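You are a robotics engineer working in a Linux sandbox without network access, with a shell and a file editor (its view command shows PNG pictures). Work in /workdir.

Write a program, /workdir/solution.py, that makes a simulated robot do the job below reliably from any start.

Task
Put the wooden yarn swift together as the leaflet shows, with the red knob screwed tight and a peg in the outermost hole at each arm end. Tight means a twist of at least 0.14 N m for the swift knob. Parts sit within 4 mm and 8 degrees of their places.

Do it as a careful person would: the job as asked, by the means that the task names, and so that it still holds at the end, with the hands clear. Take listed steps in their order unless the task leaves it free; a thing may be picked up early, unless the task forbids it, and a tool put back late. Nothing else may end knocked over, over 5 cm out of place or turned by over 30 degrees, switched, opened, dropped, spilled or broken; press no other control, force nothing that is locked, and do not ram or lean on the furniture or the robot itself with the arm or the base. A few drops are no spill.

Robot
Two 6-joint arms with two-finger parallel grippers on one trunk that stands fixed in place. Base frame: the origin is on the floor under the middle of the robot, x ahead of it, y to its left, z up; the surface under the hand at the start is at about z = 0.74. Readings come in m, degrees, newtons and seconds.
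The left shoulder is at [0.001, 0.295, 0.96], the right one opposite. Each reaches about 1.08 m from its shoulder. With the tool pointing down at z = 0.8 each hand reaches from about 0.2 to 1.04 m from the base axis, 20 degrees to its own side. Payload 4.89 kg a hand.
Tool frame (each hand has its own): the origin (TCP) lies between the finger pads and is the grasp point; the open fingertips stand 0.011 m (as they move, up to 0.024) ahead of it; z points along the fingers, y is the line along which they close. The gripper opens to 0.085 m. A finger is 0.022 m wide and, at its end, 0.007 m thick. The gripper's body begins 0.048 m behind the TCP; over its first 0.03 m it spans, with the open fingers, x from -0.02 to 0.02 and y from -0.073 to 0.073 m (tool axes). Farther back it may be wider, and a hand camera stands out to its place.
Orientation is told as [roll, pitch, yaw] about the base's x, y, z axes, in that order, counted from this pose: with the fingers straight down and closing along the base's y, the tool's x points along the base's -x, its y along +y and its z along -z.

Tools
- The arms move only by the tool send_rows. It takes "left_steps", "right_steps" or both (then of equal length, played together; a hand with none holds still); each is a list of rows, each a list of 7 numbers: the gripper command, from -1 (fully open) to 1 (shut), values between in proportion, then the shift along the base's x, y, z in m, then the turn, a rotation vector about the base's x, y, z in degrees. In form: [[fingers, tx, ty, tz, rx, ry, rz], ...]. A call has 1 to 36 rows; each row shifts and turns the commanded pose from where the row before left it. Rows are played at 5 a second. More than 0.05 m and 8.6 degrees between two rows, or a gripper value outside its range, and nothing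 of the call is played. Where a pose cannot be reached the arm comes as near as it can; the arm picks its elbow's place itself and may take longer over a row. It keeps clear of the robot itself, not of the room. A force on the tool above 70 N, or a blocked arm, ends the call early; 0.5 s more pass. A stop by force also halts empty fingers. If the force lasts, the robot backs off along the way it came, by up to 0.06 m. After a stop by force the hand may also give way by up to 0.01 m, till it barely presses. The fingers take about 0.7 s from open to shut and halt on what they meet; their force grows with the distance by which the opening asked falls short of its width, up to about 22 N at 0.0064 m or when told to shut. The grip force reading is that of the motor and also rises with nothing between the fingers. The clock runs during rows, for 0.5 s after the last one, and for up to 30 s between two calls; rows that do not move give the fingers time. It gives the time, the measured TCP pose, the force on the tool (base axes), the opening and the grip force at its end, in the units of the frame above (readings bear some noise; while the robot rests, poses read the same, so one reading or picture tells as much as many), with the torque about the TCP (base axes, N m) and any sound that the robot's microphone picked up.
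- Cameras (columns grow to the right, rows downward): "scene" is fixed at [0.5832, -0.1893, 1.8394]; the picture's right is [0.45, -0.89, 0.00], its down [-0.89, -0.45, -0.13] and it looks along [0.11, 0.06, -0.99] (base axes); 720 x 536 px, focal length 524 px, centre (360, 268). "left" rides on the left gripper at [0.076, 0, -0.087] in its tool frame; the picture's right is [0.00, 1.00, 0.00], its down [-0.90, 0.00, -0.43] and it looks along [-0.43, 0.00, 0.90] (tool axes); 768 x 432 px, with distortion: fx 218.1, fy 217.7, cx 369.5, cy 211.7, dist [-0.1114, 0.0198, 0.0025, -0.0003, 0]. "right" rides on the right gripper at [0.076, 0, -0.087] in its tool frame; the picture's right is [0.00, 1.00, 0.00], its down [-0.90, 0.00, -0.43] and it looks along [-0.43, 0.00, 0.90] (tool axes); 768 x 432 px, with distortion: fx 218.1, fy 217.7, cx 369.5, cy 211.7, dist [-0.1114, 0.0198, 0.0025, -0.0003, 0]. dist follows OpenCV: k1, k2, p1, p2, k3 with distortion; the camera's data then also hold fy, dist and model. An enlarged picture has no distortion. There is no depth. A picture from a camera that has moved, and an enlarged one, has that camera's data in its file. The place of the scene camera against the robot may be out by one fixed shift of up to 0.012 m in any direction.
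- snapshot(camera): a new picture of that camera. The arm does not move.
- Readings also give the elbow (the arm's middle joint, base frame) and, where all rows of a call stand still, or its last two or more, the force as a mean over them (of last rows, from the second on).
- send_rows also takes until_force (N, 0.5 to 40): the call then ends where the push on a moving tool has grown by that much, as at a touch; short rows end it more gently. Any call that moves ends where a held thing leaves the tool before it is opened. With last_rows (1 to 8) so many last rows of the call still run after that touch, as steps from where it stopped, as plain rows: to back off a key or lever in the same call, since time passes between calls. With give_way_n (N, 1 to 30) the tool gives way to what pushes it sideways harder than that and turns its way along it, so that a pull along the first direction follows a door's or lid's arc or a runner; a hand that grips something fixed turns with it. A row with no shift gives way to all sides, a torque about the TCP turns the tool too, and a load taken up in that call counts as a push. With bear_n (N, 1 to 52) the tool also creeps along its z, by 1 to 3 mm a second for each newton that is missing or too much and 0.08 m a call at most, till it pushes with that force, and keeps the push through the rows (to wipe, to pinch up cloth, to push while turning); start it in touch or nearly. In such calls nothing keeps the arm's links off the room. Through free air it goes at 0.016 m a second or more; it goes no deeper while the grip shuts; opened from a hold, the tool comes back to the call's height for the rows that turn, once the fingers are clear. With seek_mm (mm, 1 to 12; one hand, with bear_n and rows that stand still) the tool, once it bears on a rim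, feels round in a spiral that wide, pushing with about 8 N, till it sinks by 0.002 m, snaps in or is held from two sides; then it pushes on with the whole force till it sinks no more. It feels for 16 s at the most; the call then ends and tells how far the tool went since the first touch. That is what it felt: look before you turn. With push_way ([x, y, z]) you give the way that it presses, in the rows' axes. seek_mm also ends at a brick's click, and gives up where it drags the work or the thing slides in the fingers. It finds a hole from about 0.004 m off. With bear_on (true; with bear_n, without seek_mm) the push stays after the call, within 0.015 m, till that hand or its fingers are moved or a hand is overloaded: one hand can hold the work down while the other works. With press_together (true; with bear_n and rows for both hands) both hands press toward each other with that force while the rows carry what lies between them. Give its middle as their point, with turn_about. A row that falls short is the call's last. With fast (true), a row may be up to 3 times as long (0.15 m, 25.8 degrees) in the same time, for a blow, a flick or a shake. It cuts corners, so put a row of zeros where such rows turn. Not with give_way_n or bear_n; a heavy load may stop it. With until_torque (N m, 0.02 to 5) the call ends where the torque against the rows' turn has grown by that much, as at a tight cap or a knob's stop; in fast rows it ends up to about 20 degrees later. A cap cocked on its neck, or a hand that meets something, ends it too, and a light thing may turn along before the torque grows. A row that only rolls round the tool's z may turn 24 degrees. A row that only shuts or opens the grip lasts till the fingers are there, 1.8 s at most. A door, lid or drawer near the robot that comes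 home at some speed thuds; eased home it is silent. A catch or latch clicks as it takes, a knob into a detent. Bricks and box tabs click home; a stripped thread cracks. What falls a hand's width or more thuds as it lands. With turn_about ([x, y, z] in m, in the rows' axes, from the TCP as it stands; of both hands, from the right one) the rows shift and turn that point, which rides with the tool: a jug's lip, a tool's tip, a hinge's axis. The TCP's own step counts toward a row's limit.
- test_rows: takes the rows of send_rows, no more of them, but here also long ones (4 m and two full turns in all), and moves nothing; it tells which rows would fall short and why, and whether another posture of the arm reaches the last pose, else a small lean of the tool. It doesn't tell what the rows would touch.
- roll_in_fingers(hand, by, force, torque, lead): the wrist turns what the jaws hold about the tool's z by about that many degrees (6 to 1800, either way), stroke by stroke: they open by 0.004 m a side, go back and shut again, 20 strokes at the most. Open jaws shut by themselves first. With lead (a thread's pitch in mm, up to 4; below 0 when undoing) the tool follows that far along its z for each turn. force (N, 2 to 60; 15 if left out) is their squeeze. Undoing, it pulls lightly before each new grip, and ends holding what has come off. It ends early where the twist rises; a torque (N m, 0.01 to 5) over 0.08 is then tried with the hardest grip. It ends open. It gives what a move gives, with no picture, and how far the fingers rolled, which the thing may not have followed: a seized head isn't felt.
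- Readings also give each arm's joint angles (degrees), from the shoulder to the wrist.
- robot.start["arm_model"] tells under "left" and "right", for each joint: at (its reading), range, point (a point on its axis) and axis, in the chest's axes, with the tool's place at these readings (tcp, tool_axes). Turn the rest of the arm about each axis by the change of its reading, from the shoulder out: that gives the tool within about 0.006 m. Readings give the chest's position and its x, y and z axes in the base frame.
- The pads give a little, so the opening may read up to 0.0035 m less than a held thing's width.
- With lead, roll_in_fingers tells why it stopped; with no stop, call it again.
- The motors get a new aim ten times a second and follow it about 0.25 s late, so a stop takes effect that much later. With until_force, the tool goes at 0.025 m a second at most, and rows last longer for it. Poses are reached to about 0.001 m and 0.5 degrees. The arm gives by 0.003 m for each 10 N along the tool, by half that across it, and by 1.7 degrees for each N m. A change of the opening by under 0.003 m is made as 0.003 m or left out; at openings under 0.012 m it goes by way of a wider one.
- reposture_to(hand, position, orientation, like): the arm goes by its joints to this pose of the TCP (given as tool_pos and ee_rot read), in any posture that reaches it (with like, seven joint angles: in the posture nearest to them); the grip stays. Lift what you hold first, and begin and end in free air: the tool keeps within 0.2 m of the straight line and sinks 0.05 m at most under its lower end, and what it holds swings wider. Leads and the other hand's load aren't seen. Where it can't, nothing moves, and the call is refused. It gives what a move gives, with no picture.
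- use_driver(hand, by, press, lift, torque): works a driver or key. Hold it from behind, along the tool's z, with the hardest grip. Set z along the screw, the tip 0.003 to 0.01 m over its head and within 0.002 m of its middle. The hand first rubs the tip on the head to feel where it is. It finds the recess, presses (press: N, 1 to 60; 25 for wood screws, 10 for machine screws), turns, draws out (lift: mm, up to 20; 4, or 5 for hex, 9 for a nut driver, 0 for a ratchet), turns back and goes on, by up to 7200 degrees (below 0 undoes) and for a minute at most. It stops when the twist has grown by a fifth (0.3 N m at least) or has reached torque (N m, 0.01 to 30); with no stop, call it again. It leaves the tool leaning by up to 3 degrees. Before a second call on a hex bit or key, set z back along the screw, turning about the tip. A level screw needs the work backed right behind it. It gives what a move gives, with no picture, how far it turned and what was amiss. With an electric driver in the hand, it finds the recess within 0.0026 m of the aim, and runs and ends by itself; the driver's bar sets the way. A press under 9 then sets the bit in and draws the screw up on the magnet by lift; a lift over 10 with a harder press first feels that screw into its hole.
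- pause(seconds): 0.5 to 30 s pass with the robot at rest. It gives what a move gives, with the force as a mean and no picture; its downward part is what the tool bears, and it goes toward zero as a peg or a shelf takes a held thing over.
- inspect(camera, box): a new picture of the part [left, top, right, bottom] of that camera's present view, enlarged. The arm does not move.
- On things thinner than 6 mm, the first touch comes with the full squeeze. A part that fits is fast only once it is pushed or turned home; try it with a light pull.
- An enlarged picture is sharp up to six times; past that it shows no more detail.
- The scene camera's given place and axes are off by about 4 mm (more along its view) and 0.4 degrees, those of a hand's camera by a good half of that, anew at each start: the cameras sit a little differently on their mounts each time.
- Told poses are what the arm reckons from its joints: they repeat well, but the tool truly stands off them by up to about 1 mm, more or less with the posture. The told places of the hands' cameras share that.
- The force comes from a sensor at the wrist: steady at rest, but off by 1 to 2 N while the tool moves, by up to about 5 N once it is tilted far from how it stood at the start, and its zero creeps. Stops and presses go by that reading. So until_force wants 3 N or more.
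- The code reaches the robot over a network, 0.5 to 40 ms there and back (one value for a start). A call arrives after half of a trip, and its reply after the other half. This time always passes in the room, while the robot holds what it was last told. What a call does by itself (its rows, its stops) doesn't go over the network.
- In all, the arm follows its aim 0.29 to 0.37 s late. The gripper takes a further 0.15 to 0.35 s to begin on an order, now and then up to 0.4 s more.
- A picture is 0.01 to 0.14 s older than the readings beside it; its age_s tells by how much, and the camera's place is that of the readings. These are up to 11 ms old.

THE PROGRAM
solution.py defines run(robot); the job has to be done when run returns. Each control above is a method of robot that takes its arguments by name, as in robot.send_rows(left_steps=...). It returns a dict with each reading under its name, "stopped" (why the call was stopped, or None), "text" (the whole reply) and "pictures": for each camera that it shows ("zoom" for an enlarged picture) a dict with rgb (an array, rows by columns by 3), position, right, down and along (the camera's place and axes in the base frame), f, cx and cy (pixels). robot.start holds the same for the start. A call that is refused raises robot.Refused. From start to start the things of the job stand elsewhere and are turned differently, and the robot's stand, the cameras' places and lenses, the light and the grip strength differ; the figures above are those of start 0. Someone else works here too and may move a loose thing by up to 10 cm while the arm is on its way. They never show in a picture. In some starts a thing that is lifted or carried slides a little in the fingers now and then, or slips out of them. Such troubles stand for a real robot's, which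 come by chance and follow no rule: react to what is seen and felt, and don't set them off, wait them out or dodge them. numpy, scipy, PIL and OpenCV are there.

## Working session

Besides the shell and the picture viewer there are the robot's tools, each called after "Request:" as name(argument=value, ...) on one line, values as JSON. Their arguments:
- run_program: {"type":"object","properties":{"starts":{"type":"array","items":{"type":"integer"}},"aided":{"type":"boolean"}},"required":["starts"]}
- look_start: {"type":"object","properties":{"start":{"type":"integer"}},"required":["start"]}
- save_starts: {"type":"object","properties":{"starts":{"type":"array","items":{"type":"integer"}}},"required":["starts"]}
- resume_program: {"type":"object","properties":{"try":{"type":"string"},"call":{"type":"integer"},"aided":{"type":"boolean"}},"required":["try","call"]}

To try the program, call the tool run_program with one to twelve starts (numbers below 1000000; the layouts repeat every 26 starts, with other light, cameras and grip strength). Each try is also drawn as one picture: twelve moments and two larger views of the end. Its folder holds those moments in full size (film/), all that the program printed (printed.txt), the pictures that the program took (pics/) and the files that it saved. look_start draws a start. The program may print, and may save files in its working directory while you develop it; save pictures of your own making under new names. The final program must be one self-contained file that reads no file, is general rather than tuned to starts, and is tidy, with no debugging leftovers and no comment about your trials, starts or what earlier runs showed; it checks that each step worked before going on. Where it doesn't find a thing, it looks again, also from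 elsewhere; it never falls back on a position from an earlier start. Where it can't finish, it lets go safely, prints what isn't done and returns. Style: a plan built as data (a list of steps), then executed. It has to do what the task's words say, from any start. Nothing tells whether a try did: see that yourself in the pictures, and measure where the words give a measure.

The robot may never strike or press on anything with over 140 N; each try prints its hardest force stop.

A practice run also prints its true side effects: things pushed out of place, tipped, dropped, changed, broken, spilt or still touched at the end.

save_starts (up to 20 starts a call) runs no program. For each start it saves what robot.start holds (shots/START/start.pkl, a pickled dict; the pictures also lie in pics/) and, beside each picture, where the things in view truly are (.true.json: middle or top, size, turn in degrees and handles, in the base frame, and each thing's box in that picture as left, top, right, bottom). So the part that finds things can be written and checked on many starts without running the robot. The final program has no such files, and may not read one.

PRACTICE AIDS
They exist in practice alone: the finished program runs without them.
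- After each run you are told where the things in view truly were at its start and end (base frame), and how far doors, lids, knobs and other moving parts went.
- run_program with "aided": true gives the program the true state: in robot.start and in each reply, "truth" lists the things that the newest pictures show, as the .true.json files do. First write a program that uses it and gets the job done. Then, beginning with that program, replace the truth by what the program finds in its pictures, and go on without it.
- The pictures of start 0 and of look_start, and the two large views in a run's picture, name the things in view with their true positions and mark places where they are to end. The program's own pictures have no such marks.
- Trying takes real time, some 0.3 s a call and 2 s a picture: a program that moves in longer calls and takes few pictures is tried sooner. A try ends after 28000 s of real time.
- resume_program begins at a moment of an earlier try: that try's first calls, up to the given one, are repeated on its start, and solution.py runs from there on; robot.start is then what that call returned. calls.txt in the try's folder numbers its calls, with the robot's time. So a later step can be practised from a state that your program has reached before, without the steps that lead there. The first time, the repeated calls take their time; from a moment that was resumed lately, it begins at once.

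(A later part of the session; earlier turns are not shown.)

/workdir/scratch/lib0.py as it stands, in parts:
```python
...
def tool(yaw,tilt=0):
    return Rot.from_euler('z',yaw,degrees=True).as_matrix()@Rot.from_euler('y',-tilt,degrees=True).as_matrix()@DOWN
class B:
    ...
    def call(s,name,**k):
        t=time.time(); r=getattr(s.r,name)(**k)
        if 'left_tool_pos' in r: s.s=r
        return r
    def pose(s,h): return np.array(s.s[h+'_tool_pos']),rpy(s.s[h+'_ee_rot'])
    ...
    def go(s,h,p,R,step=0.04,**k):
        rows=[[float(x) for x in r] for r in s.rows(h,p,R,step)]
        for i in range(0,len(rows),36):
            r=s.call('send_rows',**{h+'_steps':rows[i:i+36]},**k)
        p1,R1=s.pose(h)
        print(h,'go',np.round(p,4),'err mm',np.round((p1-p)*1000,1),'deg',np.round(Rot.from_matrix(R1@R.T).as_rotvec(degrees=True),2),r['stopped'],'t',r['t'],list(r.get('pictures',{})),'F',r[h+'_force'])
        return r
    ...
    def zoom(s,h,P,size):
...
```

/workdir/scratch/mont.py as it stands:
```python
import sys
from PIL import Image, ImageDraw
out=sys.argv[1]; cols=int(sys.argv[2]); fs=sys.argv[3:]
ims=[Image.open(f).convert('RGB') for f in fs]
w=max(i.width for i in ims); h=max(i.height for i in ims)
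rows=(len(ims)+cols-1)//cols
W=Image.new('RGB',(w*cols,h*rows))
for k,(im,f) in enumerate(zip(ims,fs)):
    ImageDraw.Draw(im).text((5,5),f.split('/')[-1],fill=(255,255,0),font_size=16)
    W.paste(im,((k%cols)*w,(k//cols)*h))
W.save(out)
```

Request:
run_program(starts=[0])

```text
start 0: the program ran to its end; ended at 31 s after 37 calls; force stops 0; side effects: none; picture: runs/005_start0/film.png
truly, at the start (base frame, m): 
truly, at the end (base frame, m): 
.5 0.1 0.1] deg [0.  0.1 0. ] None t 7.7 [] F [-0.3, -0.8, -0.4]
[0.7805, -0.1302, 0.9003] [0.1, 0.0, 0.0] [12.0, 43.7, 0.0, 65.0, 108.6, 89.9, 11.9]
zoom [309, 157, 429, 224] (435, 768, 3) 1372.2 387.0 354.3 [ 0.705  -0.1307  0.9881] [ 0.4316  0.0011 -0.9021] 0.032
right go [ 0.78 -0.13  0.9 ] err mm [ 0.6 -0.3  0.4] deg [0.  0.  0.1] None t 10.6 [] F [-0.4, -0.2, 0.0]
[0.7806, -0.1304, 0.9003] [0.0, 0.0, 45.0] [11.9, 43.7, 0.0, 65.0, 108.7, 90.0, -33.1]
zoom [310, 157, 429, 224] (435, 768, 3) 1383.5 383.9 355.4 [ 0.7272 -0.1843  0.9878] [ 0.3058  0.3051 -0.9019] 0.028
right go [ 0.78 -0.13  0.9 ] err mm [-0.2  0.   0.3] deg [ 0.1 -0.  -0.1] None t 13.6 [] F [0.0, 0.1, -0.1]
[0.7798, -0.1299, 0.9003] [0.0, -0.1, 89.8] [12.0, 43.6, 0.0, 65.1, 108.7, 89.9, -77.8]
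zoom [309, 157, 428, 224] (435, 768, 3) 1383.5 390.2 355.4 [ 0.7797 -0.2059  0.9878] [ 0.0026  0.4316 -0.9021] 0.037
right go [ 0.78 -0.13  0.9 ] err mm [-0.4  0.5  0.5] deg [-0.21  0.07  0.2 ] None t 18.7 [] F [0.2, -0.2, -0.3]
[0.7797, -0.1295, 0.9005] [-0.2, -0.1, -44.8] [12.1, 43.6, 0.0, 64.9, 108.5, 90.2, 56.9]
zoom [310, 157, 429, 224] (435, 768, 3) 1383.5 383.9 355.4 [ 0.7262 -0.0762  0.9882] [ 0.3058 -0.3059 -0.9016] 0.025
right go [ 0.78 -0.13  0.9 ] err mm [ 0.  -0.4 -0.4] deg [ 0.3 -0.1 -0.1] None t 21.7 [] F [-0.1, -0.3, 0.1]
[0.78, -0.1304, 0.8996] [0.1, 0.3, -90.0] [11.9, 43.5, 0.0, 65.3, 109.0, 89.8, 101.9]
zoom [309, 157, 428, 225] (435, 768, 3) 1371.4 390.1 351.1 [ 0.7804 -0.0554  0.988 ] [ 0.0031 -0.4262 -0.9046] 0.024
right go [ 0.78 -0.13  0.87] err mm [ 0.3 -0.3  0.7] deg [-0.2 -0.2  0. ] None t 23.6 [] F [0.0, 0.2, 0.4]
[0.7801, -0.1303, 0.8707] [0.3, -0.2, -90.0] [12.1, 45.1, 0.0, 67.1, 112.4, 90.2, 102.1]
zoom [300, 163, 436, 240] (435, 768, 3) 1209.2 392.5 276.1 [ 0.7802 -0.0547  0.9581] [ 0.0052 -0.4333 -0.9012] 0.033
right go [ 0.74   -0.13    0.8693] err mm [-0.2 -0.1 -0.3] deg [ 0.  -0.1  0. ] None t 27.7 [] F [1.1, 0.0, 0.5]
[0.7398, -0.1302, 0.8691] [0.0, -30.1, 0.0] [15.1, 35.7, 0.0, 98.8, 163.7, 97.5, 13.2]
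zoom [302, 151, 436, 227] (435, 768, 3) 1221.8 386.7 348.5 [ 0.631  -0.1303  0.9072] [ 8.256e-01 -5.000e-04 -5.643e-01] 0.033
right go [ 0.7268 -0.1493  0.8566] err mm [0.5 0.4 0.1] deg [-0.23  0.02 -0.11] None t 30.4 [] F [1.1, 0.0, 1.5]
[0.7274, -0.1488, 0.8568] [-0.4, -44.9, 20.0] [8.8, 37.9, 0.0, 111.3, 193.6, 82.5, -7.9]
zoom [300, 146, 438, 224] (435, 768, 3) 1186.2 386.6 367.5 [ 0.6192 -0.1879  0.866 ] [ 0.8875  0.3164 -0.335 ] 0.042
every row is in reach
```

```bash
cd /workdir; head -60 runs/005_start0/printed.txt; ls runs/005_start0/pics | grep png | tr '\n' ' '; python3 scratch/mont.py scratch/a.png 2 $(ls runs/005_start0/pics/*zoom.png)
```

```text
left go [0.62 0.1  0.9 ] err mm [-0.1 -0.2  0.1] deg [0.  0.1 0. ] None t 1.7 [] F [0.0, -0.7, 0.7]
t: 1.7
left_tool_pos: [0.6199, 0.0998, 0.9001]
left_ee_rot: [0.0, 0.1, 0.0]
left_force: [0.0, -0.7, 0.7]
left_torque: [0.1, 0.01, 0.0]
left_width: 0.085
left_finger_force: 0.0
left_joint angles: [17.7, 26.9, 0.0, 93.3, 120.1, 89.9, 17.7]
left_elbow: [0.241, 0.3552, 1.339]
right_tool_pos: [0.554, -0.4666, 0.9873]
right_ee_rot: [0.1, 0.0, 0.0]
right_force: [0.2, 0.2, -0.3]
right_torque: [-0.04, 0.0, 0.0]
right_width: 0.085
right_finger_force: 0.0
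right_joint angles: [-21.1, 2.4, 0.0, 110.9, 113.3, 89.9, -21.1]
right_elbow: [0.0789, -0.4199, 1.385]
left joints allow a turn about the tool's z of: [190.0, -150.0]
chest position: [-0.0001, 0.0001, 0.9601]
chest axes: [[1.0, 0.0, 0.0], [0.0, 1.0, 0.0], [0.0, 0.0, 1.0]]
1.181936502456665
t: 2.7
left_tool_pos: [0.6197, 0.0997, 0.9003]
left_ee_rot: [0.0, 0.0, 0.0]
left_force: [-0.2, -0.5, 1.0]
left_mean force: [-0.21, -0.54, 0.87]
left_torque: [0.06, -0.01, 0.0]
left_width: 0.085
left_finger_force: 0.1
left_joint angles: [17.8, 26.9, 0.0, 93.3, 120.1, 90.0, 17.8]
left_elbow: [0.241, 0.3552, 1.339]
right_tool_pos: [0.554, -0.4666, 0.9872]
right_ee_rot: [0.1, 0.0, 0.0]
right_force: [0.3, -0.1, 0.1]
right_mean force: [0.18, -0.02, -0.03]
right_torque: [0.01, 0.03, 0.0]
right_width: 0.085
right_finger_force: 0.2
right_joint angles: [-21.1, 2.4, 0.0, 110.9, 113.3, 89.9, -21.1]
right_elbow: [0.0789, -0.4199, 1.385]
chest position: [-0.0001, 0.0001, 0.9601]
chest axes: [[1.0, 0.0, 0.0], [0.0, 1.0, 0.0], [0.0, 0.0, 1.0]]
taken
left go [0.6  0.3  0.95] err mm [-0.5  0.2 -0.2] deg [-0.1  0.   0. ] None t 4.7 [] F [-0.1, -1.1, 0.0]
right go [ 0.78 -0.13  0.9 ] err mm [0.5 0.1 0.1] deg [0.  0.1 0. ] None t 7.7 [] F [-0.3, -0.8, -0.4]
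[0.7805, -0.1302, 0.9003] [0.1, 0.0, 0.0] [12.0, 43.7, 0.0, 65.0, 108.6, 89.9, 11.9]
zoom [309, 157, 429, 224] (435, 768, 3) 1372.2 387.0 354.3 [ 0.705  -0.1307  0.9881] [ 0.4316  0.0011 -0.9021] 0.032
right go [ 0.78 -0.13  0.9 ] err mm [ 0.6 -0.3  0.4] deg [0.  0.  0.1] None t 10.6 [] F [-0.4, -0.2, 0.0]
[0.7806, -0.1304, 0.9003] [0.0, 0.0, 45.0] [11.9, 43.7, 0.0, 65.0, 108.7, 90.0, -33.1]
zoom [310, 157, 429, 224] (435, 768, 3) 1383.5 383.9 355.4 [ 0.7272 -0.1843  0.9878] [ 0.3058  0.3051 -0.9019] 0.028
right go [ 0.78 -0.13  0.9 ] err mm [-0.2  0.   0.3] deg [ 0.1 -0.  -0.1] None t 13.6 [] F [0.0, 0.1, -0.1]
[0.7798, -0.1299, 0.9003] [0.0, -0.1, 89.8] [12.0, 43.6, 0.0, 65.1, 108.7, 89.9, -77.8]
zoom [309, 157, 428, 224] (435, 768, 3) 1383.5 390.2 355.4 [ 0.7797 -0.2059  0.9878] [ 0.0026  0.4316 -0.9021] 0.037
right go [ 0.78 -0.13  0.9 ] err mm [-0.4  0.5  0.5] deg [-0.21  0.07  0.2 ] None t 18.7 [] F [0.2, -0.2, -0.3]
[0.7797, -0.1295, 0.9005] [-0.2, -0.1, -44.8] [12.1, 43.6, 0.0, 64.9, 108.5, 90.2, 56.9]
zoom [310, 157, 429, 224] (435, 768, 3) 1383.5 383.9 355.4 [ 0.7262 -0.0762  0.9882] [ 0.3058 -0.3059 -0.9016] 0.025
right go [ 0.78 -0.13  0.9 ] err mm [ 0.  -0.4 -0.4] deg [ 0.3 -0.1 -0.1] None t 21.7 [] F [-0.1, -0.3, 0.1]
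[0.78, -0.1304, 0.8996] [0.1, 0.3, -90.0] [11.9, 43.5, 0.0, 65.3, 109.0, 89.8, 101.9]
zoom [309, 157, 428, 225] (435, 768, 3) 1371.4 390.1 351.1 [ 0.7804 -0.0554  0.988 ] [ 0.0031 -0.4262 -0.9046] 0.024
000_left.png 000_right.png 000_scene.png 003_left.png 008_right.png 009_zoom.png 012_right.png 013_zoom.png 017_right.png 018_zoom.png 022_right.png 023_zoom.png 026_right.png 027_zoom.png 031_right.png 032_zoom.png 035_right.png 036_zoom.png 040_right.png 041_zoom.png 
```

View /workdir/scratch/a.png

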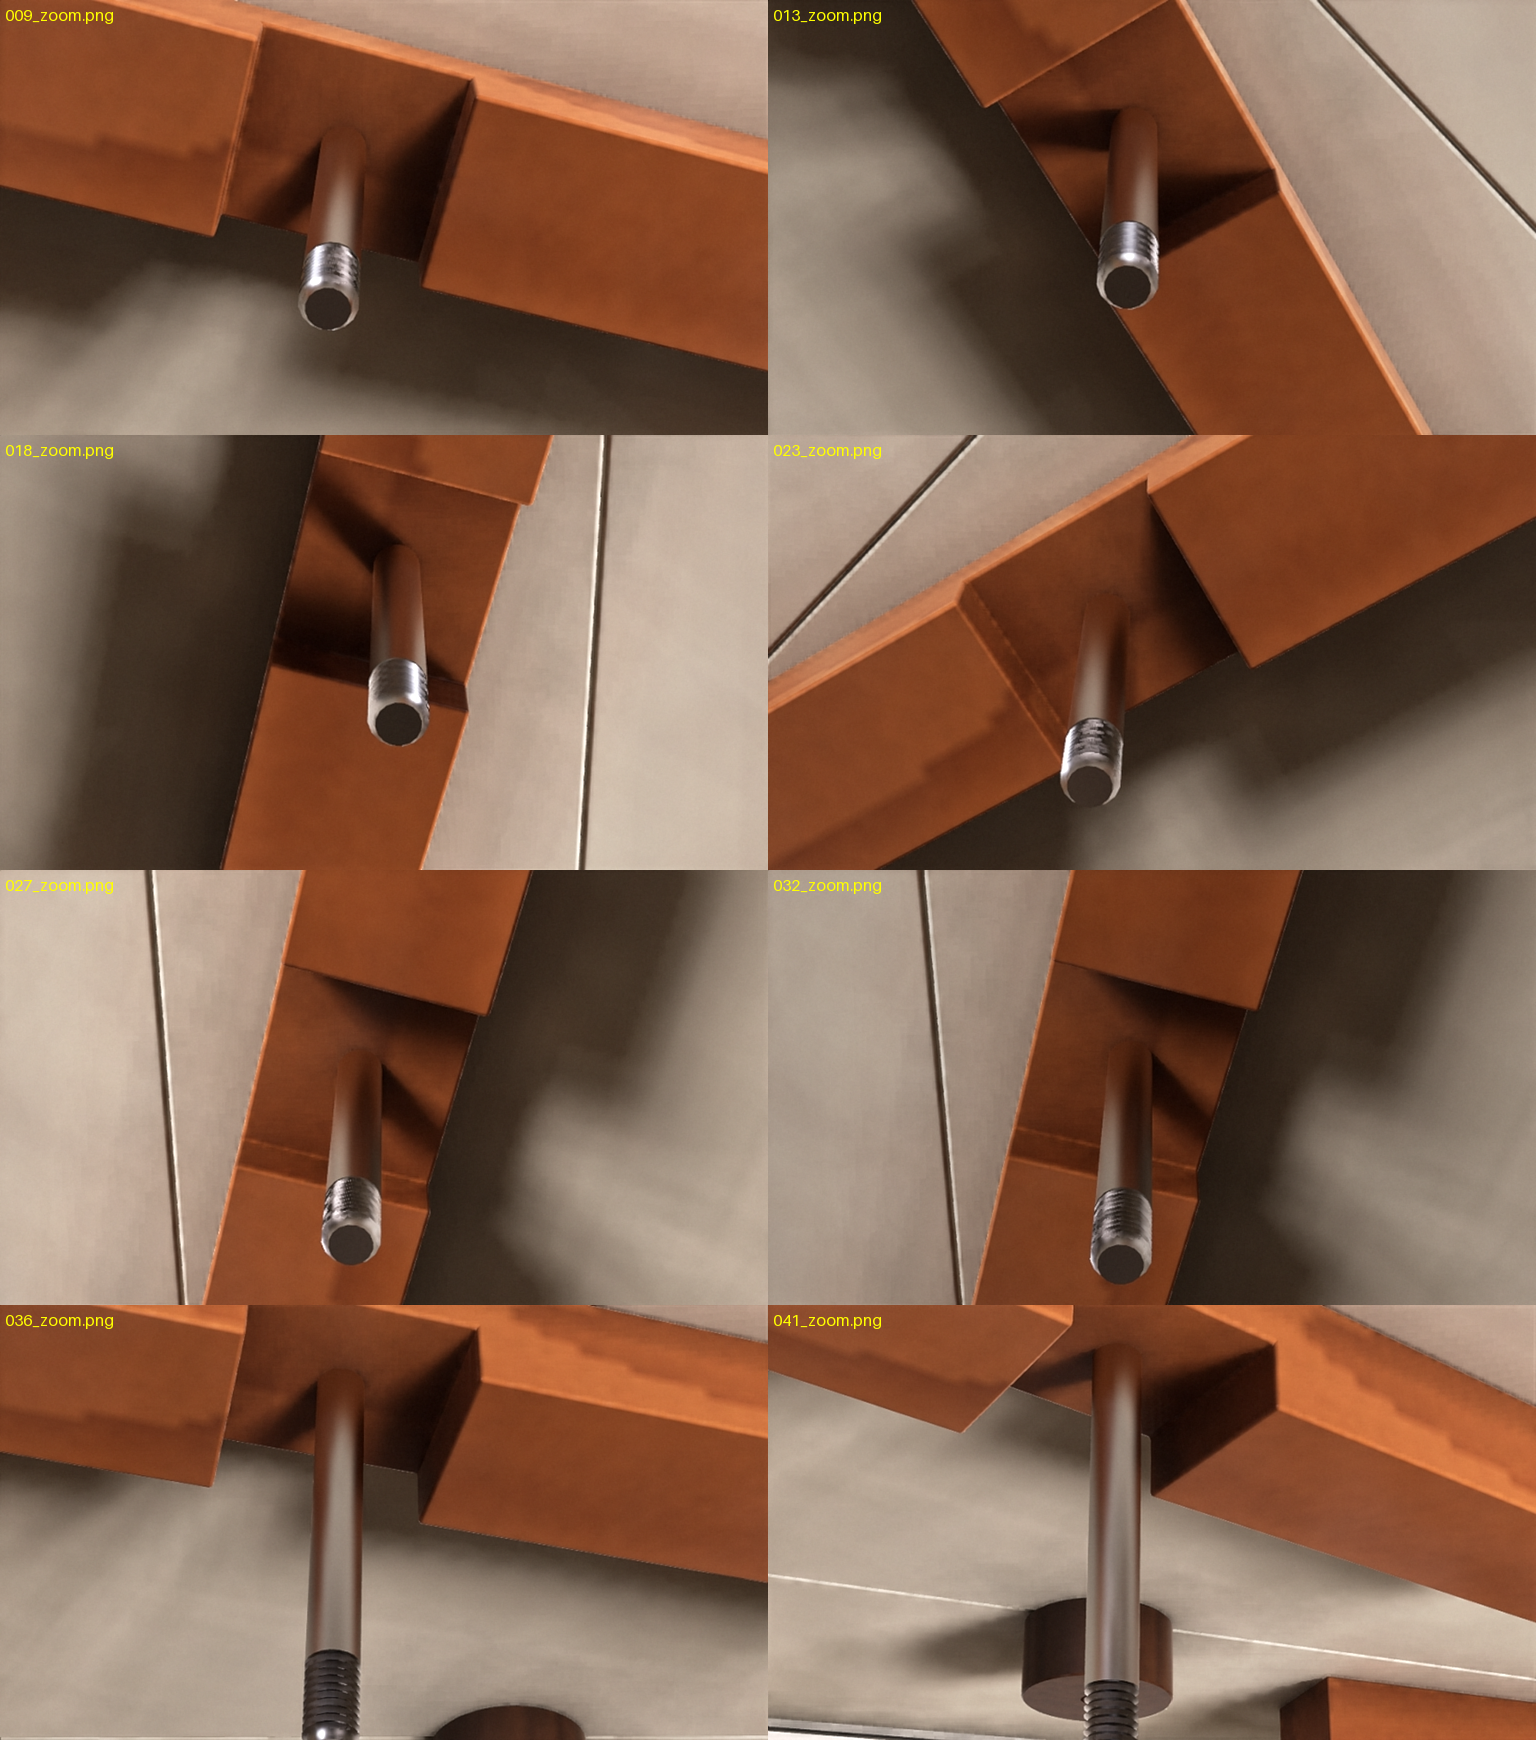

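```bash
cd /workdir; cat scratch/lib0.py > solution.py; cat >> solution.py <<'E'
def run(robot):
    b=B(robot)
    def views(h,P,vs,size):
        for yaw,tilt,d in vs:
            R=tool(yaw,tilt)
            b.go(h,np.array(P)-R[:,2]*d,R)
            b.call('pause',seconds=0.5)
            b.zoom(h,P,size)
        p,R=b.pose(h); b.go(h,[p[0],p[1],0.95],R)
    views('left',[0.73,0.06,0.755],[(0,0,0.1),(90,0,0.1),(-90,0,0.1),(0,40,0.08)],0.1)
    views('left',[0.64,0.1,0.755],[(0,0,0.1),(90,0,0.1),(-90,0,0.1),(0,40,0.08)],0.12)
    views('left',[0.655,-0.06,0.755],[(0,0,0.1),(90,0,0.1),(-90,0,0.1),(0,40,0.08)],0.16)
    b.go('left',[0.6,0.3,0.95],tool(0))
    views('right',[0.705,-0.41,0.77],[(0,0,0.14),(90,0,0.14),(-90,0,0.14),(0,45,0.09)],0.13)
    views('right',[0.75,-0.45,0.80],[(0,0,0.14),(90,0,0.14),(-90,0,0.14),(0,45,0.11)],0.26)
    views('right',[0.92,-0.1,0.76],[(0,10,0.12),(50,20,0.12),(-50,20,0.12),(0,45,0.1)],0.1)
    views('right',[0.63,-0.34,0.755],[(0,0,0.1),(90,0,0.12),(-90,0,0.12),(0,40,0.08)],0.12)
E
```

```text
(no output)
```

Request:
run_program(starts=[0])

```text
start 0: the program ran to its end; ended at 132 s after 92 calls; force stops 0; side effects: none; picture: runs/006_start0/film.png
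truly, at the start (base frame, m): 
truly, at the end (base frame, m): 
06 -0.3751  1.0294] [ 0.0015 -0.4305 -0.9026] 0.023
right go [ 0.6722 -0.45    0.8778] err mm [ 0.5 -0.4  0. ] deg [-0.14  0.1   0.06] None t 94.5 [] F [1.5, -0.7, 0.9]
zoom [235, 119, 504, 270] (435, 768, 3) 581.6 383.7 269.1 [ 0.5579 -0.4506  0.8866] [ 9.427e-01  6.000e-04 -3.338e-01] 0.047
right go [ 0.6726 -0.4504  0.95  ] err mm [-0.3 -0.5  0.2] deg [0. 0. 0.] None t 96.6 [] F [2.0, -0.5, 0.7]
right go [ 0.8992 -0.1     0.8782] err mm [-0.3  0.7  0. ] deg [0.1  0.3  0.02] None t 99.5 [] F [0.1, -0.5, 0.2]
zoom [319, 163, 418, 219] (435, 768, 3) 1669.6 391.5 378.9 [ 0.8096 -0.1004  0.9523] [ 0.5794  0.003  -0.8151] 0.038
right go [ 0.8936 -0.1314  0.8728] err mm [0.1 0.1 0.4] deg [ 0.21 -0.06 -0.27] None t 102.6 [] F [0.2, -0.6, 1.3]
zoom [319, 162, 419, 218] (435, 768, 3) 1653.1 387.7 384.9 [ 0.8285 -0.2085  0.9292] [ 0.4625  0.546  -0.6987] 0.027
right go [ 0.8936 -0.0686  0.8728] err mm [-0.  -0.9  0.5] deg [-0.  -0.   0.5] None t 106.9 [] F [1.1, 0.0, 0.4]
zoom [320, 163, 420, 219] (435, 768, 3) 1653.1 380.1 377.3 [0.828  0.0072 0.93  ] [ 0.4623 -0.5411 -0.7025] 0.041
right go [ 0.8493 -0.1     0.8307] err mm [0.7 0.4 0.4] deg [-0.  -0.1 -0.2] None t 110.0 [] F [1.7, -0.7, 1.4]
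zoom [314, 167, 423, 228] (435, 768, 3) 1517.3 391.2 318.5 [ 0.7351 -0.0994  0.8394] [ 0.9435 -0.0028 -0.3315] 0.031
right go [ 0.85   -0.0995  0.95  ] err mm [-0.5 -0.5 -0.1] deg [ 0.   0.  -0.1] None t 112.4 [] F [1.1, -0.7, 0.7]
right go [ 0.63  -0.34   0.855] err mm [0.5 0.  0.9] deg [ 0.2 -0.1 -0.1] None t 114.9 [] F [0.2, -0.6, 0.4]
zoom [304, 161, 434, 234] (435, 768, 3) 1266.6 386.8 302.4 [ 0.5547 -0.34    0.9437] [ 4.309e-01 -3.000e-04 -9.024e-01] 0.032
right go [ 0.63  -0.34   0.875] err mm [ 0.8 -0.6 -0.4] deg [0.1 0.1 0.1] None t 119.0 [] F [-0.2, -0.6, 0.5]
zoom [310, 158, 429, 225] (435, 768, 3) 1384.6 383.6 348.9 [ 0.6312 -0.4163  0.962 ] [-6.000e-04  4.312e-01 -9.023e-01] 0.022
right go [ 0.63  -0.34   0.875] err mm [ 0.6  1.7 -0.3] deg [-1.600e-01  1.000e-02 -1.001e+02] None t 122.9 [] F [0.2, -0.3, -0.1]
zoom [311, 157, 430, 224] (435, 768, 3) 1384.6 377.3 355.5 [ 0.7055 -0.3517  0.9623] [-0.4239  0.0745 -0.9027] 0.046
right go [ 0.5786 -0.34    0.8163] err mm [-1.1 -0.7 -0.6] deg [-0.15 -0.1   0.07] None t 129.0 [] F [1.5, -0.6, 1.1]
zoom [299, 168, 441, 248] (435, 768, 3) 1159.1 381.0 238.5 [ 0.4639 -0.3411  0.8343] [ 0.9115 -0.     -0.4114] 0.038
right go [ 0.5776 -0.3409  0.95  ] err mm [ 0.   0.  -0.4] deg [0. 0. 0.] None t 131.6 [] F [1.0, -0.3, 0.8]
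```

```bash
cd /workdir; Z=($(ls runs/006_start0/pics/*zoom.png)); python3 scratch/mont.py scratch/a.png 2 ${Z[@]:0:4} ${Z[@]:20:4};  python3 scratch/mont.py scratch/b.png 2 ${Z[@]:4:8}; python3 scratch/mont.py scratch/c.png 2 ${Z[@]:12:8}
```

```text
(no output)
```

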